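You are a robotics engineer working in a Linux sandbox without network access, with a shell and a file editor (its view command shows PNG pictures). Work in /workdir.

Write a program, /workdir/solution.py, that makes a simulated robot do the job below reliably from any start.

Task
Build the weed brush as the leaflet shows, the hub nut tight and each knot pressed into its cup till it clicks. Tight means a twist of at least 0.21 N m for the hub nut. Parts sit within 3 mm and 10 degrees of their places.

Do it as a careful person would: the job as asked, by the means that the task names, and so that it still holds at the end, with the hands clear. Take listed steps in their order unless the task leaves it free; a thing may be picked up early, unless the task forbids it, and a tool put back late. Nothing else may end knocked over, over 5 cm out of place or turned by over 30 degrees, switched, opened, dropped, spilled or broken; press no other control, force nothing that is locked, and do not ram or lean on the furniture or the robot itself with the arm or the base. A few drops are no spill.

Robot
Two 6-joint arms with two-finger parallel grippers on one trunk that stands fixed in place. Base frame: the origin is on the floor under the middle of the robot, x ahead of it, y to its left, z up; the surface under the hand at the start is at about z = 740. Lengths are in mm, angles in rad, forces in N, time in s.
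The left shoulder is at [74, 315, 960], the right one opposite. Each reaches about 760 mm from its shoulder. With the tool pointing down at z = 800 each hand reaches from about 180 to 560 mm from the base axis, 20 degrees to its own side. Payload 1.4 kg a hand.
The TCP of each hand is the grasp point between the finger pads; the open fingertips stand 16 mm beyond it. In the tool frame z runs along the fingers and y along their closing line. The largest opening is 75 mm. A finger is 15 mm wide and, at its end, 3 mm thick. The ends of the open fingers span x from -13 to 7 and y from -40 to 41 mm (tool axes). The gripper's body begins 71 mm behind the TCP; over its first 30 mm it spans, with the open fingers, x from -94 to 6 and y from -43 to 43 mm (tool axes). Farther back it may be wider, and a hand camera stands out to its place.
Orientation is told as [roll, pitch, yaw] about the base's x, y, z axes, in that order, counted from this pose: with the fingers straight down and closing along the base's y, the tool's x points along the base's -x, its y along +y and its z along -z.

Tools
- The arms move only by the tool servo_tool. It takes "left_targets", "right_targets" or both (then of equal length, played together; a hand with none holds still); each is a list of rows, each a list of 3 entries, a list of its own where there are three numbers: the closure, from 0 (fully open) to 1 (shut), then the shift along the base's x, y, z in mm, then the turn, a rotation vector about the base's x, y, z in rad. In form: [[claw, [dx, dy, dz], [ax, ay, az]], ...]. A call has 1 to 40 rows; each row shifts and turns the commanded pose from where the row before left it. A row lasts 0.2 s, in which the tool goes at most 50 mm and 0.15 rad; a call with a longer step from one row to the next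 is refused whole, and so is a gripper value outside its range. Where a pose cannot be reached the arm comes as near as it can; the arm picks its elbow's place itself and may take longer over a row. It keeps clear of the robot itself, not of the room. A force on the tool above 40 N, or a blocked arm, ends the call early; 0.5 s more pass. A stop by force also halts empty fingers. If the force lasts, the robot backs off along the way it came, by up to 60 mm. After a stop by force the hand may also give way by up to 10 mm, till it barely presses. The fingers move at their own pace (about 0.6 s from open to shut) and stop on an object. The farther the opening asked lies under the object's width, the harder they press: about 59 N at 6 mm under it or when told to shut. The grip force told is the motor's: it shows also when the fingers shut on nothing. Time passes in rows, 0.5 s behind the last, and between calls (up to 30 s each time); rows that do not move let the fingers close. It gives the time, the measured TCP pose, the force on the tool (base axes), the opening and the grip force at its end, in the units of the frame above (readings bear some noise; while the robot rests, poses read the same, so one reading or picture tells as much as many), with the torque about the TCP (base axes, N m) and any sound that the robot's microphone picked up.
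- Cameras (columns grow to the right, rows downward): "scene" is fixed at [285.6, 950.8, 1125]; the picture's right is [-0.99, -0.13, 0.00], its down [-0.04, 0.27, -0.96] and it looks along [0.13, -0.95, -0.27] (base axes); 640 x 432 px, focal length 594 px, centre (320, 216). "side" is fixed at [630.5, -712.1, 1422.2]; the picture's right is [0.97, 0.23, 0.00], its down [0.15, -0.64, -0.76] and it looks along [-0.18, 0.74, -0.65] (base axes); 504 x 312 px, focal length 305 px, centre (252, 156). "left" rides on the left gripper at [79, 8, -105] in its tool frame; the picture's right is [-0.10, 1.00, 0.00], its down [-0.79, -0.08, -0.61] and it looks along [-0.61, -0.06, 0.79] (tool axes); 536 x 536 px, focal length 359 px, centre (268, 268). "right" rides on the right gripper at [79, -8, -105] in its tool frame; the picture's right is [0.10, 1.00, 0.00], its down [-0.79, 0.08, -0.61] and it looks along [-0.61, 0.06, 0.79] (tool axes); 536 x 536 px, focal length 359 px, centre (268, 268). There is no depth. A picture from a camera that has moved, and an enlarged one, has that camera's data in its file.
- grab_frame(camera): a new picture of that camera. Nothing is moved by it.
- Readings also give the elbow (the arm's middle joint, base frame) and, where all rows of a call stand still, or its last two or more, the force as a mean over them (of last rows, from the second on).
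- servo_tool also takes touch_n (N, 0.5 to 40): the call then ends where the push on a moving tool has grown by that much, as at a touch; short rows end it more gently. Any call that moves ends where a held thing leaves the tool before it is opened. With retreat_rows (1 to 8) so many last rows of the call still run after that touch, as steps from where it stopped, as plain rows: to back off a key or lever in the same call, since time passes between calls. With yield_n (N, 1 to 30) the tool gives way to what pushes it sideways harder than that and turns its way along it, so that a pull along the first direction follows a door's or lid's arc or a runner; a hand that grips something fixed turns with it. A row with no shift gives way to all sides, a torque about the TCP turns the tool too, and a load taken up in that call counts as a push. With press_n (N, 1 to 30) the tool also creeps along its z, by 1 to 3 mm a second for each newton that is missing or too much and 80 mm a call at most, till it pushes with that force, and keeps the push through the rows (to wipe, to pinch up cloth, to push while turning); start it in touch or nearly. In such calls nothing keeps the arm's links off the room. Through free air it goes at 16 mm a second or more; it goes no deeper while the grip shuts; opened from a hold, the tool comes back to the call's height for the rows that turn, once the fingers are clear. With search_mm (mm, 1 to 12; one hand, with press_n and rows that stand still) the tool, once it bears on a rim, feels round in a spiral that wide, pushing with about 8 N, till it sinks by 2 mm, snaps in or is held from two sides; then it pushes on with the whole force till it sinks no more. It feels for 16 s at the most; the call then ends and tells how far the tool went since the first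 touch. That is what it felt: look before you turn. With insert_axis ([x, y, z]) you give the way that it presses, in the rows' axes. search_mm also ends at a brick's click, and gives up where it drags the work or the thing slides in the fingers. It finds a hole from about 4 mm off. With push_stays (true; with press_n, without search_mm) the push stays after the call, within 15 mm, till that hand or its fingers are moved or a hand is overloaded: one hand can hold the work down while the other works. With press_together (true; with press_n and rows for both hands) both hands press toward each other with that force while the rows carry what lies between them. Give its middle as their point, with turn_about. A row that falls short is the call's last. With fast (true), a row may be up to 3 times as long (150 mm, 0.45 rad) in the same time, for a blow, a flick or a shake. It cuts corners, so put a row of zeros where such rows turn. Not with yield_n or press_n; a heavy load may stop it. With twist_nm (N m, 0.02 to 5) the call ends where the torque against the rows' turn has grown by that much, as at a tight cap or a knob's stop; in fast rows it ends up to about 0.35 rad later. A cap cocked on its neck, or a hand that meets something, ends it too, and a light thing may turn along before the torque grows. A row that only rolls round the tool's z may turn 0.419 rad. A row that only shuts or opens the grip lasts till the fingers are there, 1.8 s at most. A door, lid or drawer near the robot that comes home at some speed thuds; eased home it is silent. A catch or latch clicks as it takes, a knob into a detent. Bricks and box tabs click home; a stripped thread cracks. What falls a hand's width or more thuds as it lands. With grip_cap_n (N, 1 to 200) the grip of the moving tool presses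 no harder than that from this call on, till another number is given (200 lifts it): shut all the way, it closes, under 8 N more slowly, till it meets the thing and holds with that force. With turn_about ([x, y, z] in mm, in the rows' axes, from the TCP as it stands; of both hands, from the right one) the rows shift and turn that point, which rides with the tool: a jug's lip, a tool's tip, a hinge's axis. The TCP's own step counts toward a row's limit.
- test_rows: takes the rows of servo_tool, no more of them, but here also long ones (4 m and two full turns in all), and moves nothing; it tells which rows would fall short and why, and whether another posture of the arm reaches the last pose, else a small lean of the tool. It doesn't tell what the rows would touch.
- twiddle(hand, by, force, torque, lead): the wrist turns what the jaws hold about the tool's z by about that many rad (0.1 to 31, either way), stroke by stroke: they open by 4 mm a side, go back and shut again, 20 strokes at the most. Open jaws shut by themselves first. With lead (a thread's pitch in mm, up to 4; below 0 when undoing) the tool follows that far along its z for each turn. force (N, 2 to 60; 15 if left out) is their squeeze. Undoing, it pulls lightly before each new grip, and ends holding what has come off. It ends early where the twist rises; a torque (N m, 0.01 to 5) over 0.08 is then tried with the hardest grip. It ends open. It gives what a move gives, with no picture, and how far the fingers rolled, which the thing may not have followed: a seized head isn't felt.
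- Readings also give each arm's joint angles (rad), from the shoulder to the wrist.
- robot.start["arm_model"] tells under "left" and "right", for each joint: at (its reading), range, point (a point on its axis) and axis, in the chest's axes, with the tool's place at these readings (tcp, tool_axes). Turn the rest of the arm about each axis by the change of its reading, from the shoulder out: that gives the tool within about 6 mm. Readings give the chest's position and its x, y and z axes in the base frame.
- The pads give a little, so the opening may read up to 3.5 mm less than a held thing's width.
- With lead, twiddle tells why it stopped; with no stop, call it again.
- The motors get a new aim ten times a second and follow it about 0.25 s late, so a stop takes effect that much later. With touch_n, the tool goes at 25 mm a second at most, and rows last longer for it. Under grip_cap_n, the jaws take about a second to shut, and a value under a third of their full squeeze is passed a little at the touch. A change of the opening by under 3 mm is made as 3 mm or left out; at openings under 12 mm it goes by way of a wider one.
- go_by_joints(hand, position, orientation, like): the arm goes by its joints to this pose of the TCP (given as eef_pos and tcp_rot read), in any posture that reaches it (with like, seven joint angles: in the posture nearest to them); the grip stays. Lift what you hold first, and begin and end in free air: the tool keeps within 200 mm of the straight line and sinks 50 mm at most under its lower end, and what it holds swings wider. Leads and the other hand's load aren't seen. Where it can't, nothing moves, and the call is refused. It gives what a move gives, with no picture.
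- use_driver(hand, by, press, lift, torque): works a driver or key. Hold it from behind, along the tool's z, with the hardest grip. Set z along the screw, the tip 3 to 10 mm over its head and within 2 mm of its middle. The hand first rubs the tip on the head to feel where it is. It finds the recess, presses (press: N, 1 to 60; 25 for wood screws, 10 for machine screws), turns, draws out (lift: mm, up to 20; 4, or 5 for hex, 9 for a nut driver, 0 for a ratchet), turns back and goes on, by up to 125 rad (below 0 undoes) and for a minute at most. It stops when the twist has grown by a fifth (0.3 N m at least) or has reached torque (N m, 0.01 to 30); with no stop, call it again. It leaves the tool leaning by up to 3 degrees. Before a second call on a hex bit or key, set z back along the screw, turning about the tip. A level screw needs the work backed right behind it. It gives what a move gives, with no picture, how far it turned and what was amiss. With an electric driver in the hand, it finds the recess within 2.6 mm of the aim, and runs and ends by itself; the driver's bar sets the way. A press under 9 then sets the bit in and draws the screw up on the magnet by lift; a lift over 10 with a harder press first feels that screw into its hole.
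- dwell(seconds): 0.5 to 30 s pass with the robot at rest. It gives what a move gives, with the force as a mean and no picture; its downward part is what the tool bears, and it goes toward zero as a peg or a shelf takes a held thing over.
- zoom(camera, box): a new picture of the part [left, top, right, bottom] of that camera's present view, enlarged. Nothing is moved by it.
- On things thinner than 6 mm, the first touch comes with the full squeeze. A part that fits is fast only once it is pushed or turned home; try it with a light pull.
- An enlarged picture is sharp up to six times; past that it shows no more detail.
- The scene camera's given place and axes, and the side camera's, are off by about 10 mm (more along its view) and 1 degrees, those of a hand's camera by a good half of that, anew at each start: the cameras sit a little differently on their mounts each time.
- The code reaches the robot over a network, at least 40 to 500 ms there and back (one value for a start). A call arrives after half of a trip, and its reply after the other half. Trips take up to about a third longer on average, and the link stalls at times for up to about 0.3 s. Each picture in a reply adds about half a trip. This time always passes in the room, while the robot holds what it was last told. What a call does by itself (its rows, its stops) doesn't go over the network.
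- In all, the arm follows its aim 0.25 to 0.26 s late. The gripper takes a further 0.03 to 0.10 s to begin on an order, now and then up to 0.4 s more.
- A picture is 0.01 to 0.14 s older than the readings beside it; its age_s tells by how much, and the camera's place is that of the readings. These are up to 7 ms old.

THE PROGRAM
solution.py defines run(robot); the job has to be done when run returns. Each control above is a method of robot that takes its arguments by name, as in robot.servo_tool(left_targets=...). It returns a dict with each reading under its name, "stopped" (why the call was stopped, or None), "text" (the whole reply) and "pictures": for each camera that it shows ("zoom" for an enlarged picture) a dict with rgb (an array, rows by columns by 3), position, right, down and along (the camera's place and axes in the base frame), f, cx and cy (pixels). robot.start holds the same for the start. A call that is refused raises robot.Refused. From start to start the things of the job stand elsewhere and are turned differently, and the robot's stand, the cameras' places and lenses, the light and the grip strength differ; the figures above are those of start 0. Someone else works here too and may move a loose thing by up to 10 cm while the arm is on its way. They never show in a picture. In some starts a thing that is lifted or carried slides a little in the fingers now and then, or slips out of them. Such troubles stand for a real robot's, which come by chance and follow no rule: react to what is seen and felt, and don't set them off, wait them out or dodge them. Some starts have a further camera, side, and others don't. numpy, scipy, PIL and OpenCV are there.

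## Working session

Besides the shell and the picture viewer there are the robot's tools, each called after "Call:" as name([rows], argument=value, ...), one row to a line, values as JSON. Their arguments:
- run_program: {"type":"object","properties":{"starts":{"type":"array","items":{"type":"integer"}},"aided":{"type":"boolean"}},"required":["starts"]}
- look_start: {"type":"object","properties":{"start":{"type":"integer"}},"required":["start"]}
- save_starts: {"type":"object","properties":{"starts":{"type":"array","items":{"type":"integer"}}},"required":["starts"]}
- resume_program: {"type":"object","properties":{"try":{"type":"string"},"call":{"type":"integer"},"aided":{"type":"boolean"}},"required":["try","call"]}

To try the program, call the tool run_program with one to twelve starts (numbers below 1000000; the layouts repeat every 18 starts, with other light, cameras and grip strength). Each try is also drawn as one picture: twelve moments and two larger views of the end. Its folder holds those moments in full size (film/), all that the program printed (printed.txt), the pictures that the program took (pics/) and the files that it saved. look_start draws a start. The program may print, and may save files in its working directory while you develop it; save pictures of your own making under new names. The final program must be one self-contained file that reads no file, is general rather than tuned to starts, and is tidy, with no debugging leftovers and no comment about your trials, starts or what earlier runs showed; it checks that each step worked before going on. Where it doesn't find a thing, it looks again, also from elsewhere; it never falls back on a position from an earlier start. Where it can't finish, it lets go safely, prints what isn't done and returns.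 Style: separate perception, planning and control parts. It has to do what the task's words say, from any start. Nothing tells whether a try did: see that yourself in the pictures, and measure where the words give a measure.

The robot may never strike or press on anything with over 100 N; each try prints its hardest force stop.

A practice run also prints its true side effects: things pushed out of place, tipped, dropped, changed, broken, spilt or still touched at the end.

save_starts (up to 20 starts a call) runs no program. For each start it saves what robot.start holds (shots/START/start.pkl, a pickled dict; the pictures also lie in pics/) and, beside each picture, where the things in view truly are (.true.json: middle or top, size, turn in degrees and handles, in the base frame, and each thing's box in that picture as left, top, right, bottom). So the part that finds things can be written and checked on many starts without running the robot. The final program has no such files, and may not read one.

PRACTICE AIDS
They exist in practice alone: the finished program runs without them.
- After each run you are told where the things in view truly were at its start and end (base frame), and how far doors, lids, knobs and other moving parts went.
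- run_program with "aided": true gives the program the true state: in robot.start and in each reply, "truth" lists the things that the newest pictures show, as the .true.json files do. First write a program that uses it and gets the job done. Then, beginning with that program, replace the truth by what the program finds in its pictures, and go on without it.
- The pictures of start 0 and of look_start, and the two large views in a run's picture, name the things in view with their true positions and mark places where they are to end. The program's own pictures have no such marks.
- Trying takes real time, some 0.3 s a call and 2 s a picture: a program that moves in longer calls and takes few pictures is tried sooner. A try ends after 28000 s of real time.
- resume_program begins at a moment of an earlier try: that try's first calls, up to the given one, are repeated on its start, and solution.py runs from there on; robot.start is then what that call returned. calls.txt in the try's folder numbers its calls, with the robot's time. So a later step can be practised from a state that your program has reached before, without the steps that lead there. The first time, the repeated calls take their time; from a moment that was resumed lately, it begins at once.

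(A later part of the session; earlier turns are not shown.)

```bash
cd /workdir; cat src/20_view.py src/30_parts.py
```

```text
# ======================================================================================
# Perception: pictures, calibration on the fingers and the disc, and the parts
# ======================================================================================

class View:
    """A hand camera's picture, placed in the base frame through the arm's model."""

    def __init__(self, picture, model, opening):
        self.rgb = picture["rgb"]
        self.focal = picture["f"]
        self.centre = np.array([picture["cx"], picture["cy"]]) - 0.5
        self.size = np.array(self.rgb.shape[1::-1])
        self.model, self.opening = model, opening
        self.angles = model.angles_at(told_camera(picture) @ inverse(model.told_mount))
        self.place()

    def place(self, camera=None):
        self.camera = self.model.true_tool(self.angles) @ self.model.mount if camera is None else camera
        self.tool = self.camera @ inverse(self.model.mount)
        self.eye = self.camera[:3, 3]

    def project(self, points, camera=None):
        camera = self.camera if camera is None else camera
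        local = (np.asarray(points, float) - camera[:3, 3]) @ camera[:3, :3]
        return local[..., :2] / np.maximum(local[..., 2:], 1.0) * self.focal + self.centre

    def rays(self, pixels):
        flat = (np.asarray(pixels, float) - self.centre) / self.focal
        return unit(np.concatenate([flat, np.ones(flat.shape[:-1] + (1,))], -1) @ self.camera[:3, :3].T)

    def scale_at(self, point):
        """Pixels per mm at a point."""
        return self.focal / max((point - self.eye) @ self.camera[:3, 2], 1.0)

    def inside(self, pixels, border=1):
        return ((pixels > border) & (pixels < self.size - 1 - border)).all(-1)

    def logs(self, blur=0.0):
        """Logarithms of the colours, in which light and shade are mere offsets."""
        image = np.log(self.rgb.astype(np.float32) + 15)
        return cv2.GaussianBlur(image, (0, 0), blur) if blur else image

    def cover(self, bodies):
        """Mask of the pixels that convex bodies, each given by its corners, cover."""
        mask = np.zeros(self.rgb.shape[:2], np.uint8)
        for corners in bodies:
            if ((corners - self.eye) @ self.camera[:3, 2]).min() > 5:
                outline = cv2.convexHull(np.clip(self.project(corners), -3e4, 3e4).astype(np.int32))
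                cv2.fillConvexPoly(mask, outline, 1)
        return mask

    def own_hand(self, margin=1.0):
        """Mask of the pixels that this camera's own gripper covers."""
        return self.cover(gripper_bodies(self.tool, self.opening, margin))


def gripper_bodies(tool, opening, margin):
    """A gripper's body and fingers, each by its corners."""
    bodies = [np.array([[x, y, z] for x in (-96, 8) for y in (-50, 50) for z in (-66, -100)], float)]
    for sign, piece in itertools.product((1, -1), FINGER_PIECES):
        grown = piece + margin * np.sign(piece - piece.mean(0))
        bodies.append((grown + [0, opening / 2, 0]) * [1, sign, 1])
    return [carry(tool, body) for body in bodies]


def sample(image, pixels):
    """An image's values at sub-pixel places of any array shape."""
    flat = np.asarray(pixels, np.float32).reshape(-1, 2)
    count = len(flat)
    flat = np.resize(flat, (-(-count // 1024), 1024, 2)) if count > 1024 else flat[None]
    values = cv2.remap(image, flat[..., 0], flat[..., 1], cv2.INTER_LINEAR, borderMode=cv2.BORDER_REPLICATE)
    return values.reshape((-1,) + image.shape[2:])[:count].reshape(np.shape(pixels)[:-1] + image.shape[2:])


def level_grid(centre, half, step):
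    """Points of a level square: rows go along y, columns along x."""
    ticks = np.arange(-half, half + step / 2, step)
    x, y = np.meshgrid(ticks, ticks)
    return np.stack([x, y, 0 * x], -1) + centre


def peaks(score, spacing, floor):
    """(row, column) of the local maxima over a floor, the best first."""
    found = np.argwhere((score == ndimage.maximum_filter(score, spacing)) & (score > floor))
    return found[np.argsort(-score[tuple(found.T)])]


def parabola_peak(values, index):
    """Sub-sample place of the maximum at an inner index of a 1-D array."""
    before, at, after = values[index - 1:index + 2]
    return index + 0.5 * (before - after) / min(before - 2 * at + after, -1e-9)


# ---- the camera's mount, from the fingers' outline -----------------------------------

# A finger in the tool frame, with y counted from its pad.
FINGER_PIECES = [
    np.array([[6, 0, 16], [6, 3, 16], [-5, 0, 16], [-5, 3, 16],
              [6, 1, -14], [6, 8.5, -14], [-28, 0.5, -14], [-28, 8, -14]], float),
    np.array([[6, 1, -14], [6, 8.5, -14], [-28, 0.5, -14], [-28, 8, -14],
              [6, 3, -48], [6, 23, -48], [-56, 1, -48], [-56, 16, -48]], float),
    np.array([[6, 3, -48], [6, 23, -48], [-56, 1, -48], [-56, 16, -48],
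              [6, 3, -70], [6, 24, -70], [-94, 1, -70], [-94, 24, -70]], float)]
FINGER_OUTLINE = np.array([[6, 21, -45.4], [6, 7.9, -13.9], [5.8, 2.6, 14.6], [5.2, 0.3, 15.9],
                           [-4.7, 0, 15.1], [-42, 1.2, -31]])
FINGER_SAMPLES = (14, 12, 4, 6, 14)
GRIP_POINT = np.array([5.5, 0.0, 15.5])


def finger_outline(opening):
    """Points on the fingers' outline as the camera sees it, and the outline's direction there."""
    points, directions = [], []
    for sign in (1, -1):
        corners = (FINGER_OUTLINE + [0, opening / 2, 0]) * [1, sign, 1]
        for first, second, count in zip(corners, corners[1:], FINGER_SAMPLES):
            points += list(first + np.linspace(0.12, 0.88, count)[:, None] * (second - first))
            directions += [unit(second - first)] * count
    return np.array(points), np.array(directions)


def normals_at(view, points, directions, camera=None):
    """Pixels of points on curves, and the curves' normals in the picture."""
    pixels = view.project(points, camera)
    along = unit(view.project(points + 0.1 * directions, camera) - pixels)
    return pixels, np.stack([along[..., 1], -along[..., 0]], -1)


def steady_edges(views):
    """Strength of the edges that stay put in pictures from several places."""
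    strengths = []
    for view in views:
        image = view.logs(0.8)
        strengths.append(np.sqrt((cv2.Sobel(image, -1, 1, 0) ** 2 + cv2.Sobel(image, -1, 0, 1) ** 2).sum(2)))
    return np.median(strengths, axis=0)


def fit_mount(views):
    """The camera's pose on the gripper, from pictures that show the open fingers."""
    view, told = views[0], views[0].model.told_mount
    edges = steady_edges(views)
    points, directions = finger_outline(view.opening)
    soft = cv2.GaussianBlur(np.minimum(edges, 0.8), (0, 0), 1.5) - cv2.GaussianBlur(np.minimum(edges, 0.8), (0, 0), 6)
    sideways = np.arange(-13, 13.1, 0.5)
    shifts = np.array(list(itertools.product(sideways, sideways, np.arange(-26, 27, 2.0)))) @ told[:3, :3].T
    few = points[::2]
    scores = np.concatenate([sample(soft, view.project(few - part[:, None], told)).mean(1)
                             for part in np.array_split(shifts, 20)])
    step = np.r_[np.zeros(3), shifts[scores.argmax()]]
    for reach in (4, 3, 2, 2):
        pixels, normals = normals_at(view, points, directions, nudged(told, step, GRIP_POINT))
        ticks = np.linspace(-reach, reach, 8 * reach + 1)
        profile = sample(edges, pixels[:, None] + ticks[:, None] * normals[:, None])
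        weights = (profile / profile.max(1, keepdims=True)) ** 6
        seen = pixels + normals * (weights @ ticks / weights.sum(1))[:, None]

        def misfit(x):
            apart = ((view.project(points, nudged(told, x, GRIP_POINT)) - seen) * normals).sum(1)
            return np.r_[apart * view.inside(seen), x[:3] / (0.6 * DEG)]

        step = least_squares(misfit, step, loss="soft_l1", f_scale=0.5, x_scale=[0.01] * 3 + [1] * 3).x
    return nudged(told, step, GRIP_POINT)


# ---- the disc ------------------------------------------------------------------------

# Bands (inner radius, outer radius, weight) of the filters for a cup's rim and a rack's hole.
CUP_BANDS = [(9.0, 12.0, 1.0), (4.8, 7.2, -0.6), (13.3, 15.3, -0.4)]
HOLE_BANDS = [(8.3, 11.5, 1.0), (4.0, 7.0, -1.0)]


def ring_response(image, visible, step, bands=CUP_BANDS):
    """A ring filter over the visible pixels of a level picture, and how much of the ring is visible."""
    radius = np.linalg.norm(level_grid(np.zeros(3), 16, step), axis=-1)
    response, share = 0, 1
    for low, high, weight in bands:
        mask = ((radius > low) & (radius < high)).astype(np.float32)
        count = cv2.filter2D(visible, -1, mask, borderType=cv2.BORDER_CONSTANT)
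        response = response + weight * cv2.filter2D(image * visible, -1, mask) / np.maximum(count, 1)
        share = np.minimum(share, count / mask.sum())
    return response, share


def clean_hole(image, visible, step):
    """Level picture of how well an evenly dark spot of a hole's size stands in evenly light wood."""
    mean = [ring_response(image, visible, step, [(low, high, 1.0)])[0] for low, high, _ in HOLE_BANDS]
    square = ring_response(image ** 2, visible, step, [HOLE_BANDS[0]])[0]
    return mean[0] - mean[1] - 3 * np.sqrt(np.maximum(square - mean[0] ** 2, 0))


def is_orange(logs):
    return (logs[..., 0] - logs[..., 1] > 0.25) & (logs[..., 0] - logs[..., 2] > 0.4)


def fit_camera(view, points, pixels, sway=(5 * DEG, 50.0)):
    """The camera pose that brings points onto pixels, held near the present one by (rad, mm)."""
    pivot = view.tool[:3, 3]
    noise = 0.25 * np.array([view.scale_at(point) for point in points])[:, None]

    def misfit(x):
        apart = (view.project(points, nudged(view.camera, x, pivot)) - pixels) / noise
        apart = apart / (1 + (apart ** 2).sum(1, keepdims=True) / 4) ** 0.35
        return np.r_[apart.ravel(), x[:3] / sway[0], x[3:] / np.asarray(sway[1])]

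    step = least_squares(misfit, np.zeros(6), x_scale=[0.005] * 3 + [1] * 3).x
    return nudged(view.camera, step, pivot)


def match_cup_pattern(spots):
    """Pairs spots (complex numbers) with the cups; gives (cups, spots), or None."""
    cups = CUPS[:, 0] + 1j * CUPS[:, 1]
    best, guess = 0, None
    for i, j in itertools.permutations(range(len(spots)), 2):
        if not 38 < abs(spots[j] - spots[i]) < 78:
            continue
        for a, b in ((0, 1), (6, 7), (7, 8)):
            factor = (spots[j] - spots[i]) / (cups[b] - cups[a])
            middle = spots[i] - factor * cups[a]
            placed = middle + abs(factor) * np.exp(1j * wrap(np.angle(factor), np.pi / 3)) * cups
            score = np.exp(-(abs(placed[:, None] - spots).min(1) / 9) ** 2).sum()
            if score > best:
                best, guess = score, placed
    if guess is None:
        return None
    for tolerance in (12, 10, 8, 4):
        apart = abs(guess[:, None] - spots)
        paired = np.flatnonzero(apart.min(1) < tolerance)
        if len(paired) < 7:
            return None
        partners = apart.argmin(1)[paired]
        warp = cv2.findHomography(CUPS[paired, :2], np.c_[spots.real, spots.imag][partners], cv2.RANSAC, 4)[0]
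        if warp is None:
            return None
        guess = cv2.perspectiveTransform(CUPS[None, :, :2], warp)[0] @ [1, 1j]
    return (paired, partners) if len(paired) >= 10 else None


def find_disc(view, middle, half=260):
    """The disc's pose (at the cups' rims) as it appears near a place, and a camera pose to go with it."""
    grid = level_grid([middle[0], middle[1], BOARD_Z + CUP_TOP], half, 1.0)
    pixels = view.project(grid)
    image = sample(view.logs(), pixels)
    visible = (view.inside(pixels) & (sample(view.own_hand(3), pixels) == 0)).astype(np.float32)
    response, share = ring_response(image[..., 1], visible, 1.0)
    orange = cv2.blur(is_orange(image).astype(np.float32), (25, 25))
    found = peaks(response * (share > 0.9) * (orange > 0.25), 25, 0.08)[:28]
    places = grid[tuple(found.T)]
    match = match_cup_pattern(places[:, 0] + 1j * places[:, 1]) if len(found) >= 10 else None
    if match is None:
        return None
    cups, seen = CUPS[match[0]], places[match[1]]
    model, actual = cups[:, :2] @ [1, 1j], seen[:, :2] @ [1, 1j]
    heading = np.angle(np.vdot(model - model.mean(), actual - actual.mean()))
    disc = pose(about(2, heading), seen.mean(0) - about(2, heading) @ cups.mean(0))
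    return disc, fit_camera(view, carry(disc, cups), view.project(seen))


def hole_maps(view, board, reach):
    """For each rack hole, how well one shows at each shift within reach of its expected place."""
    green, hidden = view.logs(0.5)[..., 1], view.own_hand(2)
    maps = []
    for hole in carry(board, HOLES):
        spots = view.project(level_grid(hole, reach + 16, 1.0))
        visible = (view.inside(spots) & (sample(hidden, spots) == 0)).astype(np.float32)
        seen = cv2.erode(visible, np.ones((23, 23))) * (unit(view.eye - hole)[2] > 0.3)
        maps.append((np.clip(clean_hole(sample(green, spots), visible, 1.0), 0, 0.5) * seen)[16:-16, 16:-16])
    return np.array(maps)


def face_board(views, disc):
    """The board's pose: the disc's, turned by the sixth of a turn that puts the racks in their places."""
    boards = [disc @ pose(about(2, sixth * np.pi / 3), np.zeros(3)) for sixth in range(6)]
    return max(boards, key=lambda board: sum(hole_maps(view, board, 3).max((1, 2)).sum() for view in views))


def align_with_racks(view, board, reach=26):
    """Shifts a view's camera so that the racks' holes come roughly into their places."""
    total = cv2.GaussianBlur(cv2.dilate(hole_maps(view, board, reach).transpose(1, 2, 0), np.ones((3, 3))).sum(2), (0, 0), 1.5)
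    row, column = np.unravel_index(total.argmax(), total.shape)
    if total.max() > 0.5:
        view.place(shifted(view.camera, [reach - column, reach - row, 0]))


def sight_marks(view, places, hidden, reach, marks):
    """Indices and pixels of the cups and holes that show within reach of their expected places."""
    step = 0.4
    green = view.logs(0.5)[..., 1]
    span = int(reach / step)
    indices, pixels = [], []
    for index in marks:
        centre = places[index]
        if unit(view.eye - centre)[2] < 0.3 or not view.inside(view.project(centre), -10):
            continue
        grid = level_grid(centre, 16 + span * step, step)
        spots = view.project(grid)
        visible = (view.inside(spots) & (sample(hidden, spots) == 0)).astype(np.float32)
        if visible.mean() < 0.4:
            continue
        is_cup, image = index < len(CUPS), sample(green, spots)
        response, share = ring_response(image, visible, step, CUP_BANDS if is_cup else HOLE_BANDS)
        middle = len(grid) // 2
        window = np.s_[middle - span:middle + span + 1, middle - span:middle + span + 1]
        response = response[window]
        row, column = np.unravel_index(response.argmax(), response.shape)
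        if not (0 < min(row, column) and max(row, column) < 2 * span):
            continue
        clear = response.max() if is_cup else clean_hole(image, visible, step)[window][row, column]
< truncated lines 308-620 >
...(standing, np.sign(axes[:, 2:]) * UP, unit(flat + slope * UP))
    ground = bench.level(middles + 0.7 * OUTLINES[shape][0, 1] * ring(np.arange(0, 360, 60))[0][:, None]).max(0)
    if shape == "knot":
        ground = np.where(in_socket(bench, middles, axes) & (ground > BOARD_Z + 11), BOARD_Z, ground)
    middles[:, 2] = np.where(standing[:, 0], ground + length / 2, heights.max(1))
    return middles - axes * length / 2, axes


def restless(bench, shape, feet, axes):
    """A penalty for poses in which a part would float or lie inside the bench."""
    heights = np.linspace(0, OUTLINES[shape][-1, 0], 6)[:, None, None]
    down = axes * axes[:, 2:] - UP
    down /= np.maximum(np.linalg.norm(down, axis=1, keepdims=True), 0.2)
    gap = bench.support(feet + heights * axes + np.interp(heights, *OUTLINES[shape].T) * down).min(0)
    if shape == "knot":
        perched = (axes[:, 2] > 0.7) & (feet[:, 2] > BOARD_Z + 6)
        gap = np.where(in_socket(bench, feet, axes), np.minimum(feet[:, 2] - BOARD_Z, 0), gap + 3 * perched)
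    return np.minimum(0.05 * np.minimum(gap + 0.5, 0) ** 2, 3) + 0.8 * (1 - np.exp(-(np.maximum(gap - 0.5, 0) / 4) ** 2))


def climb(score, part, spread, rest=None, rounds=7, count=90):
    """A part's pose of the highest score near its present one, by sampling ever closer.

    spread is the first width in (mm, rad); rest turns any poses into those that are allowed.
    """
    random = np.random.default_rng(0)
    basis = np.array(across(part.axis))
    mean, root = np.zeros(5), np.diag([spread[0]] * 3 + [spread[1]] * 2)

    def poses(x):
        axes = unit(part.axis + x[:, 3:] @ basis)
        feet = part.middle - axes * part.length / 2 + x[:, :3]
        return rest(feet, axes) if rest else (feet, axes)

    for _ in range(rounds):
        steps = random.standard_normal((count // 2, 5)) @ root.T
        trials = mean + np.r_[steps, -steps]
        best = trials[np.argsort(-score(*poses(trials)))[:count // 7]]
        root = np.linalg.cholesky(0.75 * (best - mean).T @ (best - mean) / len(best) + 0.15 * root @ root.T)
        mean = best.mean(0)
    feet, axes = poses(mean[None])
    return replace(part, foot=feet[0], axis=axes[0])


def showing(cues, point, border=-15):
    return [cue for cue in cues if cue.view.inside(cue.view.project(point), border * cue.scale)]


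def resting_evidence(bench, shape, feet, axes, cues, blur):
    buried = (RACK_THICKNESS + 1) * in_socket(bench, feet, axes) if shape == "knot" else 0.0
    return evidence(shape, feet, axes, cues, blur, buried)


def resting_score(bench, shape, cues, blur):
    def score(feet, axes):
        total, most = resting_evidence(bench, shape, feet, axes, cues, blur)
        return total / np.sqrt(0.1 * most + 0.5) - restless(bench, shape, feet, axes)
    return score


def quality(bench, part, cues):
    """How clearly pictures show a resting part at its pose, from 0 to about 1."""
    total, most = resting_evidence(bench, part.shape, part.foot[None], part.axis[None], cues, 0.5)
    return total[0] / (most[0] + 0.5)


def refined(bench, part, cues, freely=False):
    """A part's pose, fitted to pictures from a first guess: one of plain rest, or freely any."""
    cues = showing(cues, part.middle, -35)
    rest = None if freely else functools.partial(settled, bench, part.shape)
    for blur, spread in ((1.5, (2.0, 0.1)), (0.5, (0.8, 0.04))):
        part = climb(resting_score(bench, part.shape, cues, blur), part, spread, rest, 7 if freely else 4)
    return part


def level_spots(bench, step):
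    """Points on the board and on the table round it."""
    x, y = np.meshgrid(np.arange(-236, 146, step), np.arange(-470, 471, step))
    spots = carry(bench.board, np.c_[x.ravel(), y.ravel(), np.zeros(x.size)])
    spots[:, 2] = bench.level(spots)
    return spots[(bench.surroundings(spots) > -12) & (np.linalg.norm(spots - bench.disc[:3, 3], axis=1) > 25)]


def spots_near(bench, point, radius):
    spots = level_spots(bench, 3.0)
    return spots[np.linalg.norm(spots[:, :2] - point[:2], axis=1) < radius]


def pooled(points, cues, layer, blur):
    """A plain layer's mean at points, over the views that show them."""
    total, count = np.zeros(len(points)), np.zeros(len(points))
    for cue in cues:
        _, plain, shown = cue.at(cue.view.project(points), blur)
        total += plain[:, layer] * shown
        count += shown
    return total / (count + 0.05)


def trial_poses(bench, shape, cues, spots):
    """Poses of plain rest at spots that are worth a closer look."""
    if shape != "knot":
        if shape == "nut":
            spots = spots[pooled(spots + 18 * UP, cues, 2, 2.0) > -0.5]
        return spots, np.tile(UP, (len(spots), 1))
    holes = bench.marks[len(CUPS):] - RACK_THICKNESS * UP
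    holes = holes[cdist(holes[:, :2], spots[:, :2]).min(1) < 5]
    standing = np.r_[holes, spots[pooled(spots + 56 * UP, cues, 0, 3.0) > 0.6]]
    heads = spots[::2][(pooled(spots[::2] + 10 * UP, cues, 0, 3.0) > 0.6) & (bench.others(spots[::2] + 10 * UP) > 0)]
    headings = ring(np.arange(0, 360, 15))[0]
    feet = np.r_[standing, (heads[:, None] - 45 * headings).reshape(-1, 3)]
    return feet, np.r_[np.tile(UP, (len(standing), 1)), np.tile(headings, (len(heads), 1))]


def overlap(first, second):
    """How deep two parts lie in each other."""
    return -min(a.distance(np.r_[b.surface(4.0, 16), b.at(np.linspace(0, b.length, 8))]).min()
                for a, b in ((first, second), (second, first)))


def find_parts(bench, shape, cues, spots, tries):
    """Rival poses of parts of a shape that pictures show at spots, and that the bench doesn't list."""
    feet, axes = trial_poses(bench, shape, cues, spots)
    if not len(feet):
        return []
    score = resting_score(bench, shape, cues, 1.5)
    chunks = [settled(bench, shape, feet[rows], axes[rows]) for rows in np.array_split(range(len(feet)), len(feet) // 1000 + 1)]
    feet, axes = map(np.concatenate, zip(*chunks))
    scores = np.concatenate([score(*chunk) for chunk in chunks])
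    middles = feet + axes * OUTLINES[shape][-1, 0] / 2
    scores[bench.others(middles) < 0] = 0
    found = []
    while scores.max() > 0.3 and len(found) < tries:
        best = scores.argmax()
        part = refined(bench, Part(shape, feet[best], axes[best]), cues)
        part.clearness = quality(bench, part, cues)
        found.append(part)
        scores[(np.linalg.norm(middles - middles[best], axis=1) < 14) & (axes @ axes[best] > 0.8)] = 0
        if part.clearness > 0.55:
            scores[part.distance(middles) < 3] = 0
    return [part for part in found if part.clearness > 0.28]


# Redness and lightness of the bristles against the wood, as logarithms.
TONES = {"white": (-0.2, -0.02), "brown": (0.3, -0.73), "black": (-0.33, -1.15)}


def note_colour(bench, knot, cues):
    """Adds what pictures show of a knot's colour to what was seen of it before."""
    bristles = knot.at(np.linspace(52 if knot.axis[2] > 0.7 else 38, 58, 5))[:, None] + 4 * ring(np.arange(0, 360, 60))[0]
    wood = knot.middle + np.concatenate([radius * ring(np.arange(0, 360, 10))[0] for radius in (28, 40, 55, 75)])
    wood[:, 2] = bench.level(wood)
    wood = wood[(wood[:, 2] >= BOARD_Z) & (np.linalg.norm(wood - bench.disc[:3, 3], axis=1) > DISC_RADIUS + 8)]
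    for cue in cues:
        own, reference = cue.colours_at(bristles.reshape(-1, 3)), cue.colours_at(wood)
        if len(own) > 25 and len(reference) > 15:
            red, green, blue = np.median(own, 0) - np.median(reference, 0)
            knot.tones += ((red - blue, (red + green + blue) / 3),)
    if knot.tones:
        tone = np.median(knot.tones, 0)
        knot.colour = min(TONES, key=lambda colour: np.linalg.norm((tone - TONES[colour]) / (0.14, 0.2)))


def hexagon_corner(hub, cues):
    """The direction of a corner of the hub's six-sided hole."""
    plane = np.array(across(hub.axis))
    angles = np.arange(0, 60, 0.5)
    outward, tangents = (directions[:, :2] @ plane for directions in ring(np.add.outer(angles, np.arange(30, 360, 60)).ravel()))
    sides = hub.at(hub.length) + outward * np.linspace(7, 10.5, 15)[:, None, None] + tangents * np.linspace(-3.2, 3.2, 7)[:, None, None, None]
    total = np.zeros(len(angles))
    for cue in cues:
        light = cue.logs().mean(-1)
        inside, outside = (cue.view.project(sides + step * outward) for step in (-0.3, 0.3))
        change = (sample(light, outside) - sample(light, inside)) * cue.shows(outside)
        total += np.sqrt(abs(change.mean(0)).max(0)).reshape(len(angles), 6).sum(1)
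    return ring([angles[ndimage.gaussian_filter1d(total, 4, mode="wrap").argmax()]])[0][0, :2] @ plane


def refit(bench, part, cues):
    """Fits a resting part anew: its pose, in which plain rest goes before any other, and its colour or its hexagon."""
    fit = refined(bench, part, cues)
    clearness = quality(bench, fit, cues)
    if clearness < 0.55:
        free = max((refined(bench, guess, cues, freely=True) for guess in (part, fit)), key=lambda pose: quality(bench, pose, cues))
        if 0.83 * quality(bench, free, cues) - 0.05 > clearness:
            fit, clearness = free, 0.9 * quality(bench, free, cues)
    part.foot, part.axis, part.clearness = fit.foot, fit.axis, clearness
    if part.shape == "knot":
        note_colour(bench, part, cues)
    if part.shape == "hub":
        part.corner = hexagon_corner(part, showing(cues, part.middle))


def review_patch(bench, views, spots, shapes):
    """Checks the listed parts at some spots, and gives the rival poses of further ones."""
    cues = []
    for view in views:
        shown = spots[view.inside(view.project(spots), 10)]
        if len(shown) > 0.02 * len(spots):
            cues.append(Cues(view, shown.mean(0) + 10 * UP))
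    for part in [part for part in bench.parts if not part.fitted and cdist([part.middle[:2]], spots[:, :2]).min() < 4]:
        clear = [cue.of(part, bench.parts) for cue in showing(cues, part.middle, 5)]
        if resting_evidence(bench, part.shape, part.foot[None], part.axis[None], clear, 0.5)[1][0] > 2.2:
            refit(bench, part, clear)
            if part.clearness < 0.33:
                bench.parts.remove(part)
    found = [part for shape in shapes for part in find_parts(bench, shape, cues, spots, 28 if shape == "knot" else 5)]
    found = without_rivals(found, bench.parts)
    for part in found:
        refit(bench, part, [cue.of(part, bench.parts + found) for cue in showing(cues, part.middle, -35)])
    return found


def without_rivals(parts, listed):
    """The clearest of some parts that lie neither in each other nor in listed ones."""
    kept = []
    for part in sorted(parts, key=lambda part: -part.clearness):
        if all(overlap(part, other) < 5.5 for other in kept + listed if np.linalg.norm(part.middle - other.middle) < 70):
            kept.append(part)
    return kept


def review(bench, views, spots):
    """Brings the bench's list of loose parts up to date with what pictures show of some spots."""
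    shapes = [shape for shape in COUNTS if shape == "knot" or not bench.listed(shape)]
    patches = np.array_split(spots, len(spots) // 5000 + 1)
    found = [part for patch in patches for part in review_patch(bench, views, patch, shapes)]
    for part in without_rivals(found, bench.parts):
        missing = COUNTS[part.shape] - len(bench.listed(part.shape))
        if part.clearness > 0.3 if missing > 0 else part.shape == "knot" and part.clearness > 0.5:
            bench.parts.append(part)


# ---- what a hand holds, and where it is to go -----------------------------------------

def seen_in_hand(guess, pivot, cues):
    """A held part's pose from pictures, and how clearly it shows there.

    A single picture hardly tells depth, so then the part slides along its axis only if it shows badly otherwise.
    """
    def score(blur, hold):
        def at(feet, axes):
            shift = feet + pivot * axes - guess.at(pivot)
            astray = np.log1p((shift ** 2).sum(1) / 1.5 ** 2) + np.log1p(((axes - guess.axis) ** 2).sum(1) / (3 * DEG) ** 2)
            return evidence(guess.shape, feet, axes, cues, blur)[0] - 0.12 * astray - hold * (shift @ guess.axis) ** 2
        return at

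    fits = []
    near = (0.5, 0.0, [(1.5, (2.0, 0.04))]) if len(cues) == 1 else (0.01, 0.0, [(3.0, (3.5, 0.05)), (1.5, (1.5, 0.04))])
    for hold, handicap, stages in (near, (0.0, 0.1, [(3.0, (6.0, 0.2)), (1.5, (2.0, 0.06))])):
        fit = guess
        for blur, spread in stages + [(0.5, (0.8, 0.02)), (0.3, (0.4, 0.01))]:
            fit = climb(score(blur, hold), fit, spread)
        total, most = evidence(fit.shape, fit.foot[None], fit.axis[None], cues, 0.5)
        fits.append((fit, total[0] / (most[0] + 0.5) - handicap))
        if fits[-1][1] > 0.55:
            break
    return max(fits, key=lambda entry: entry[1])


def disc_motion(view, bench, hiding, reach):
    """The motion that takes the disc from where the bench lists it to where a picture shows its cups, or None.

    hiding are further bodies in the way, each given by its corners.
    """
    hidden = view.own_hand(2) | view.cover([part.surface(61) for part in bench.parts] + hiding)
    places, middle = bench.marks, bench.disc[:3, 3]
    found, pixels = sight_marks(view, places, hidden, reach, range(len(CUPS)))
    if not len(found):
        return None
    rays = view.rays(pixels)
    seen = view.eye + rays * (middle[2] - view.eye[2]) / rays[:, 2:]
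    noise = 0.2 + 0.6 / np.array([[view.scale_at(point)] for point in seen])

    def motion(x):
        return nudged(np.eye(4), np.array([0, 0, x[2] / 100, x[0], x[1], 0]), middle)

    def misfit(x):
        return np.r_[((carry(motion(x), places[found]) - seen) / noise)[:, :2].ravel(), x / (0.4 * reach)]

    return motion(least_squares(misfit, np.zeros(3), loss="soft_l1").x)


def disc_turn(view, bench):
    """The turn of the disc about its middle that best explains where a picture shows empty cups and fitted knots."""
    middle, angles = bench.disc[:3, 3], np.arange(-180, 180) * DEG
    pixels = view.project(level_grid(middle, 130, 1.0))
    visible = (view.inside(pixels) & (sample(view.own_hand(3), pixels) == 0)).astype(np.float32)
    response, share = ring_response(sample(view.logs(0.5)[..., 1], pixels), visible, 1.0)
    response = cv2.dilate(np.clip(response, 0, 0.4) * (share > 0.7), np.ones((5, 5)))
    places = (carry(bench.disc, CUPS) - middle) @ about(2, -angles)
    free = [cup for colour in COLOURS for cup in bench.free_cups(colour)]
    score = 2.5 * sample(response, places[..., :2] + 130)[:, free].sum(1) - 0.3 * abs(angles)
    cues = [Cues(view, middle)]
    for cup in sorted(set(range(len(CUPS))) - set(free)):
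        feet = middle + places[:, cup] - CUP_DEPTH * UP
        total, most = evidence("knot", feet, np.tile(UP, (len(feet), 1)), cues, 3.0, CUP_DEPTH + 1)
        score += 2 * total / (most + 0.5)
    return nudged(np.eye(4), np.r_[angles[score.argmax()] * UP, 0, 0, 0], middle)
```

```bash
cd /workdir; sed -n 305,400p src/20_view.py; sed -n 1,240p src/30_parts.py
```

```text
        if not (0 < min(row, column) and max(row, column) < 2 * span):
            continue
        clear = response.max() if is_cup else clean_hole(image, visible, step)[window][row, column]
        if clear > 0.1 and share[window][row, column] > (0.7 if is_cup else 0.95):
            shift = np.array([parabola_peak(response[row], column), parabola_peak(response[:, column], row), span])
            indices.append(index)
            pixels.append(view.project(centre + (shift - span) * step))
    return np.array(indices, int), np.array(pixels).reshape(-1, 2)


@dataclass
class Sighting:
    """Marks seen in one view, with the weights that allow for the arm model's own scatter."""
    view: View
    marks: np.ndarray
    pixels: np.ndarray
    weights: np.ndarray


def sight_board(view, board, reach=3.0, marks=range(len(MARKS)), least=4):
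    """Sets a view's camera pose right by the board's marks; gives the Sighting, or None."""
    hidden, places = view.own_hand(2), carry(board, MARKS)
    for search in (reach, 2.5):
        found, pixels = sight_marks(view, places, hidden, search, marks)
        if len(found) < least:
            return None
        points = places[found]
        view.place(fit_camera(view, points, pixels, sway=(2 * DEG, 20.0)))
    scales = np.array([view.scale_at(point) for point in points])
    good = np.linalg.norm(view.project(points) - pixels, axis=1) < 0.5 + 0.6 * scales
    if good.sum() < max(least, 0.6 * len(found)):
        return None
    points, base = points[good], view.project(points[good])
    scatter = np.diag([0.15 * DEG] * 3 + [0.5] * 3)
    effects = np.array([(view.project(points, nudged(view.camera, step, view.tool[:3, 3])) - base).ravel()
                        for step in scatter])
    covariance = effects.T @ effects + np.diag(np.repeat(0.2 + 0.15 * scales[good], 2) ** 2)
    return Sighting(view, found[good], pixels[good], np.linalg.inv(np.linalg.cholesky(covariance)))


def place_by_disc(view, disc):
    """Sets a view's camera pose right by the disc alone; tells whether that shows well enough."""
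    view.place()
    found = find_disc(view, disc[:3, 3], half=220)
    if found:
        view.place(disc @ inverse(found[0]) @ found[1])
    return bool(found and sight_board(view, disc, marks=range(len(CUPS))))


def calibrate(models, finger_mounts, sightings, board):
    """Fits both arms' models and the board's pose to all sightings; gives the board's pose."""
    spread = np.r_[np.array([1.0, 1.5, 1.0, 3.0, 2.5, 2.5]) * DEG, np.array([0.01, 0.5, 0.5, 1.0, 0.7, 0.01]) * DEG,
                   [0.3 * DEG] * 3, [0.3] * 3, [2.0] * 3, [0.4 * DEG, 1.5 * DEG]]
    home = np.array([0, 20, 90, 70, 0, 0]) * DEG
    board_spread = np.array([100.0, 100.0, 10 * DEG])
    middle, heading = np.r_[board[:2, 3], BOARD_Z + CUP_TOP], np.arctan2(board[1, 0], board[0, 0])

    def adopt(x):
        for hand, values in zip(HANDS, x[3:].reshape(2, -1) * spread):
            model = models[hand]
            model.offset, model.sag = values[:6], values[6:12]
            model.mount = nudged(finger_mounts[hand], values[12:18], GRIP_POINT)
            model.stand = nudged(np.eye(4), np.r_[values[21:], np.zeros(4)], model.linkage.base)
            astray = model.stand @ model.linkage.forward(home + model.offset) - model.linkage.forward(home)
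            model.shift = values[18:21] - astray[:3, 3]
        change = x[:3] * board_spread
        return pose(about(2, heading + change[2]), middle + [change[0], change[1], 0])

    def misfit(x):
        marks = carry(adopt(x), MARKS)
        parts = [x]
        for hand, model in models.items():
            own = [sighting for sighting in sightings if sighting.view.model.hand == hand]
            cameras = model.true_tool(np.array([sighting.view.angles for sighting in own])) @ model.mount
            for sighting, camera in zip(own, cameras):
                apart = sighting.weights @ (sighting.view.project(marks[sighting.marks], camera) - sighting.pixels).ravel()
                parts.append(apart / (1 + apart @ apart / (4 * len(apart))) ** 0.3)
        return np.concatenate(parts)

    return adopt(least_squares(misfit, np.zeros(3 + 2 * len(spread)), max_nfev=25).x)


# ---- the parts: what a picture shows, and how well a part's pose explains it ----------

EDGE, STREAK, GRAIN, STEEL, BRASS = range(5)
FULL_CUE = (0.45, 0.6, 1.0, 0.5, 1.0)
CUE_STEPS = np.float32(8000)


class Cues:
    """What each pixel of a view tells: sharp edges, the bristles' grain and streaks, and the metals' colours."""

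    def __init__(self, view, near):
        self.view, self.scale = view, max(view.scale_at(near), 2.0)
        self.visible = (view.own_hand(1.5) == 0).astype(np.float32)
        logs = self.logs()
        red, green, blue = np.moveaxis(logs, -1, 0)
        light = logs.mean(-1)
        relief = self.shaped(light, cv2.MORPH_CLOSE, 3.2) - self.shaped(light, cv2.MORPH_OPEN, 3.2)
        noise = min(np.percentile(relief[self.visible > 0], 30), 0.03)
        relief = self.shaped(self.shaped(relief, cv2.MORPH_CLOSE, 1.5), cv2.MORPH_OPEN, 3.5)
        grain = np.clip((relief - 2 * noise) / (0.09 + 2 * noise), 0, 1)
        glare = self.shaped(self.shaped(np.clip((view.rgb.min(-1) - 236.0) / 12, 0, 1).astype(np.float32),
                                        cv2.MORPH_CLOSE, 1.5), cv2.MORPH_OPEN, 6.0)
        grain = np.maximum(grain, 0.9 * glare)
        tones = np.stack([light, 2 * (blue - red), 2 * (green - (red + blue) / 2)], -1)
        dx, dy = (cv2.Sobel(tones, -1, *order) * (self.scale / 8) for order in ((1, 0), (0, 1)))
        power, cosine, sine = dx ** 2 + dy ** 2 + 1e-9, dx ** 2 - dy ** 2, 2 * dx * dy
        sharp = self.shaped(np.sqrt(power.sum(-1)), cv2.MORPH_TOPHAT, 3.0)
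        edge = sharp / (sharp + 0.08 + 3 * noise) * (1 - self.shaped(grain, cv2.MORPH_ERODE, 3.0)) / power.sum(-1)
        streak = grain / (power[..., 0] + 0.001 * (1.01 - glare))
        steel = np.tanh((blue - red - cv2.GaussianBlur(blue - red, (0, 0), 9 * self.scale)) / 0.2)
        brass = np.clip((green - blue - 0.6 * (red - green) - 0.3) / 0.3, -1, 1)
        oriented = [cosine.sum(-1) * edge, sine.sum(-1) * edge, cosine[..., 0] * streak, sine[..., 0] * streak]
        self.layers = [(np.stack(layers, -1) * CUE_STEPS).astype(np.int16) for layers in (oriented, [grain, steel, brass])]
        self.blurred = {}

    def logs(self):
        return self.view.logs(max(0.22 * self.scale, 0.55))

    def shaped(self, image, operation, size):
        """A morphological operation with a disc so many mm wide."""
        disc = cv2.getStructuringElement(cv2.MORPH_ELLIPSE, (int(size * self.scale) | 1,) * 2)
        return cv2.morphologyEx(image, operation, disc)

    def at(self, pixels, blur):
        """The layers at pixels, blurred by so many mm, and whether the pixels show the scene."""
        step = max(int(blur * self.scale / 1.4), 1)
        if blur not in self.blurred:
            self.blurred[blur] = [cv2.GaussianBlur(image, (0, 0), blur * self.scale)[::step, ::step].copy()
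                                  for image in self.layers]
        return *(sample(image, pixels / step) / CUE_STEPS for image in self.blurred[blur]), self.shows(pixels)

    def shows(self, pixels):
        return sample(self.visible, pixels) * self.view.inside(pixels)

    def colours_at(self, points):
        pixels = self.view.project(points)
        return sample(self.logs(), pixels)[self.shows(pixels) > 0.5] if len(points) else points

    def behind(self, bodies):
        """These cues without what some bodies, each given by its corners, cover."""
        rest = copy.copy(self)
        rest.visible = self.visible * (self.view.cover(bodies) == 0)
        return rest

    def of(self, part, parts):
        """These cues without what stands between the camera and a part."""
        away = np.linalg.norm(part.middle - self.view.eye)
        return self.behind([other.surface(61) for other in parts if other is not part
                            and np.linalg.norm(other.at(0.8 * other.length) - self.view.eye) < away - 25])


class Probes:
    """Points on and round a part where a picture must show a certain cue.

    They are given in axes that turn with the viewer: across the part, toward the viewer and along the part.
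    """

    def __init__(self, widest, contrast=1.0):
        self.widest, self.contrast = widest, contrast
        self.rows = []

    def add(self, cue, weight, level, points, tangents, normals, other=None, flat=False):
        """A group of probes that share a weight; they count where the cue passes a level."""
        points = np.reshape(points, (-1, 3))
        for row in zip(points, *(np.broadcast_to(part, points.shape) for part in
                                 (tangents, normals, normals if other is None else other))):
            self.rows.append(np.r_[np.concatenate(row), cue, weight / len(points), level, flat])
        table = np.array(self.rows, np.float32)
        self.points, self.tangents, self.normals, self.other = np.split(table[:, :12], 4, axis=1)
        self.cue, self.weight, self.level, self.flat = table[:, 12:].T
        self.ideal = np.where(self.weight > 0, np.array(FULL_CUE)[self.cue.astype(int)], self.level - 0.2)

    def rim(self, weight, height, radius, cap, count=14):
        outward, tangents = ring(np.arange(count) * 360 / count + 5)
        self.add(EDGE, weight, 0.05, radius * outward + height * UP, tangents, outward, cap * UP if cap else None)

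    def flanks(self, cue, weight, level, heights, radii):
        points = [[sign * radius, 0, height] for sign in (1, -1) for height, radius in np.broadcast(heights, radii)]
        self.add(cue, weight, level, points, UP, np.zeros(3))

    def face(self, cue, weight, level, height, radii, cap):
        points = np.concatenate([radius * ring(np.arange(0, 360, 45) + 7 * radius)[0] for radius in radii])
        self.add(cue, weight, level, points + height * UP, [1, 0, 0], cap * UP, flat=True)

    def seen(self, cosine):
        """Each probe's weight for viewers at angles to the part's axis, given by their cosines."""
        sine = np.sqrt(np.maximum(1 - cosine ** 2, 1e-6))
        toward = np.stack([0 * sine, sine, cosine], -1)
        facing = np.maximum(toward @ self.normals.T, toward @ self.other.T)
        length = np.sqrt(np.maximum(1 - (toward @ self.tangents.T) ** 2, 0))
        share = np.where(self.flat > 0, np.maximum(facing, 0), length * np.clip(1 + 8 * facing, 0, 1))
        height, radius = self.widest
        travel = (height - self.points[:, 2]) * (sine / np.maximum(cosine, 0.01))[:, None]
        behind = np.hypot(self.points[:, 0], self.points[:, 1] + travel) - radius
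        return self.weight * share * np.where(self.points[:, 2] < height - 2, np.clip(1 + behind / 2, 0, 1), 1)


def ring(degrees):
    """Outward and tangential directions round the z axis."""
    cosine, sine = np.cos(np.multiply(degrees, DEG)), np.sin(np.multiply(degrees, DEG))
    return np.c_[cosine, sine, 0 * sine], np.c_[-sine, cosine, 0 * sine]


def knot_probes():
    probes = Probes((61, 13))
    outline = ([24, 61], [7, 13])
    grid = np.array(list(itertools.product(np.linspace(26.5, 57.5, 7), np.linspace(25, 155, 6))))
    outward = ring(grid[:, 1])[0]
    points = (np.interp(grid[:, :1], *outline) - 0.5) * outward + grid[:, :1] * UP
    for cue, weight, level in ((STREAK, 4.0, 0.25), (GRAIN, 4.0, 0.6)):
        probes.add(cue, weight, level, points, unit(UP + 0.16 * outward), unit(outward - 0.16 * UP), flat=True)
    probes.face(GRAIN, 6.0, 0.6, 59.5, (4, 8, 11.5), 1)
    around = np.linspace(30, 58, 5)
    probes.flanks(GRAIN, -1.5, 0.2, around, np.interp(around, *outline) + 3)
    outward, tangents = ring(np.arange(0, 360, 22.5) + 11)
    probes.add(GRAIN, -3.0, 0.25, 16 * outward + 62.5 * UP, tangents, -np.sign(outward[:, 1:2]) * UP)
    heights = np.linspace(2, 22, 6)
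    probes.flanks(EDGE, 2.5, 0.15, heights, 7)
    probes.flanks(STEEL, 1.5, 0.1, heights, 5.8)
    probes.flanks(STEEL, -1.5, -0.1, heights, 8.2)
    probes.rim(2.5, 0.2, 6.8, -1)
    probes.rim(1.5, 24, 7, 0)
    grid = np.array(list(itertools.product(np.linspace(1.5, 22, 5), (70, 110))))
    outward, tangents = ring(grid[:, 1])
    for cue, weight, level in ((GRAIN, -1.5, 0.1), (STEEL, 0.8, 0.15)):
        probes.add(cue, weight, level, 7 * outward + grid[:, :1] * UP, tangents, outward, flat=True)
    return probes


def hub_probes():
    probes = Probes((15, 22), 1.9)
    probes.rim(6.0, 15, 21.8, 1, 28)
    probes.rim(3.0, 0, 22, -1, 20)
    probes.flanks(EDGE, 1.0, 0.05, (4, 8, 12), 22)
    outward, tangents = ring(np.arange(0, 360, 15) + 4)
    probes.add(EDGE, 4.0, 0.05, 9.6 * outward + 15 * UP, tangents, UP)
    probes.face(GRAIN, -2.0, 0.15, 15, (14, 18.5), 1)
    probes.face(BRASS, -0.5, -0.8, 15, (16,), 1)
    return probes


def nut_probes():
    probes = Probes((21, 15), 1.7)
    probes.rim(5.0, 21, 14.8, 1, 24)
    probes.rim(2.0, 0, 15, -1, 20)
    probes.rim(1.0, 9, 15, 0, 16)
    probes.flanks(EDGE, 1.5, 0.05, (11, 15, 19), 15)
    outward, tangents = ring(np.arange(0, 360, 30))
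    for height, cap in ((21, 1), (0, -1)):
        probes.add(EDGE, 3.0, 0.05, 4 * outward + height * UP, tangents, cap * UP)
        probes.face(BRASS, 1.0, 0.0, height, (8, 12), cap)
    grid = np.array(list(itertools.product((12, 18), (40, 70, 110, 140))))
    outward, tangents = ring(grid[:, 1])
    probes.add(BRASS, 1.5, 0.0, 15 * outward + grid[:, :1] * UP, tangents, outward, flat=True)
    return probes


PROBES = {"knot": knot_probes(), "hub": hub_probes(), "nut": nut_probes()}


def evidence(shape, feet, axes, cues, blur, buried=0.0):
    """For poses of a part: the sum of what speaks for each in some pictures, and the most that could have.

    The part is hidden from its foot up to the height buried.
    """
    probes = PROBES[shape]
    total, most = np.zeros(len(feet)), np.zeros(len(feet))
    middles = feet + axes * OUTLINES[shape][-1, 0] / 2
    exposed = probes.points[:, 2] >= np.broadcast_to(buried, len(feet))[:, None]
    for cue in cues:
        view = cue.view
        rows = np.flatnonzero(view.inside(view.project(middles), -20 * cue.scale))
        if not len(rows):
            continue
        toward, axis = unit(view.eye - middles[rows]), axes[rows]
        sideways = unit(np.cross(toward, axis))
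        frame = (np.stack([sideways, np.cross(axis, sideways), axis], 1) @ view.camera[:3, :3]).astype(np.float32)
        points = probes.points @ frame + ((feet[rows] - view.eye) @ view.camera[:3, :3]).astype(np.float32)[:, None]
        tangents = probes.tangents @ frame
        flat = points[..., :2] / np.maximum(points[..., 2:], 1)
        x, y = np.moveaxis(tangents[..., :2] - flat * tangents[..., 2:], -1, 0)
        oriented, plain, shown = cue.at(flat * view.focal + view.centre.astype(np.float32), blur)
        square = x ** 2 + y ** 2 + 1e-9
        cosine, sine = (y ** 2 - x ** 2) / square, -2 * x * y / square
        values = np.select([probes.cue == EDGE, probes.cue == STREAK, probes.cue == GRAIN, probes.cue == STEEL],
                           [(oriented[..., 0] * cosine + oriented[..., 1] * sine) * (1 + blur),
                            oriented[..., 2] * cosine + oriented[..., 3] * sine, plain[..., 0], plain[..., 1]],
                           plain[..., 2])
        sharpness = np.clip((view.focal / points[:, :1, 2] - 1.1) / 0.7, 0.05, 1)
        weights = probes.seen((toward * axis).sum(1)) * shown * exposed[rows] * sharpness
        total[rows] += (weights * (values - probes.level)).sum(1)
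        most[rows] += probes.contrast * weights @ (probes.ideal - probes.level)
    return total, most


def in_socket(bench, feet, axes):
    """Whether knots stand in a rack's hole or a cup."""
    apart = np.linalg.norm(feet[:, None, :2] - bench.marks[:, :2], axis=2).min(1)
    return (apart < 5) & (axes[:, 2] > 0.95)


def settled(bench, shape, feet, axes):
    """The poses of plain rest near given ones: standing on an end, or lying on what carries both halves."""
    length = OUTLINES[shape][-1, 0]
    middles = feet + axes * length / 2
    stations = np.linspace(-length / 2, length / 2, 10)
    flat = unit(axes * [1, 1, 0])
    lowest = bench.level(middles + stations[:, None, None] * flat).T + np.interp(stations + length / 2, *OUTLINES[shape].T)
    first, second = np.array(list(itertools.product(range(5), range(5, 10)))).T
    slopes = (lowest[:, second] - lowest[:, first]) / (stations[second] - stations[first])
    heights = lowest[:, first] - slopes * stations[first]
    slope = np.clip(np.take_along_axis(slopes, heights.argmax(1)[:, None], 1), -0.6, 0.6)
    standing = abs(axes[:, 2:]) > 0.7
    axes = np.where(standing, np.sign(axes[:, 2:]) * UP, unit(flat + slope * UP))
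    ground = bench.level(middles + 0.7 * OUTLINES[shape][0, 1] * ring(np.arange(0, 360, 60))[0][:, None]).max(0)
    if shape == "knot":
        ground = np.where(in_socket(bench, middles, axes) & (ground > BOARD_Z + 11), BOARD_Z, ground)
    middles[:, 2] = np.where(standing[:, 0], ground + length / 2, heights.max(1))
```

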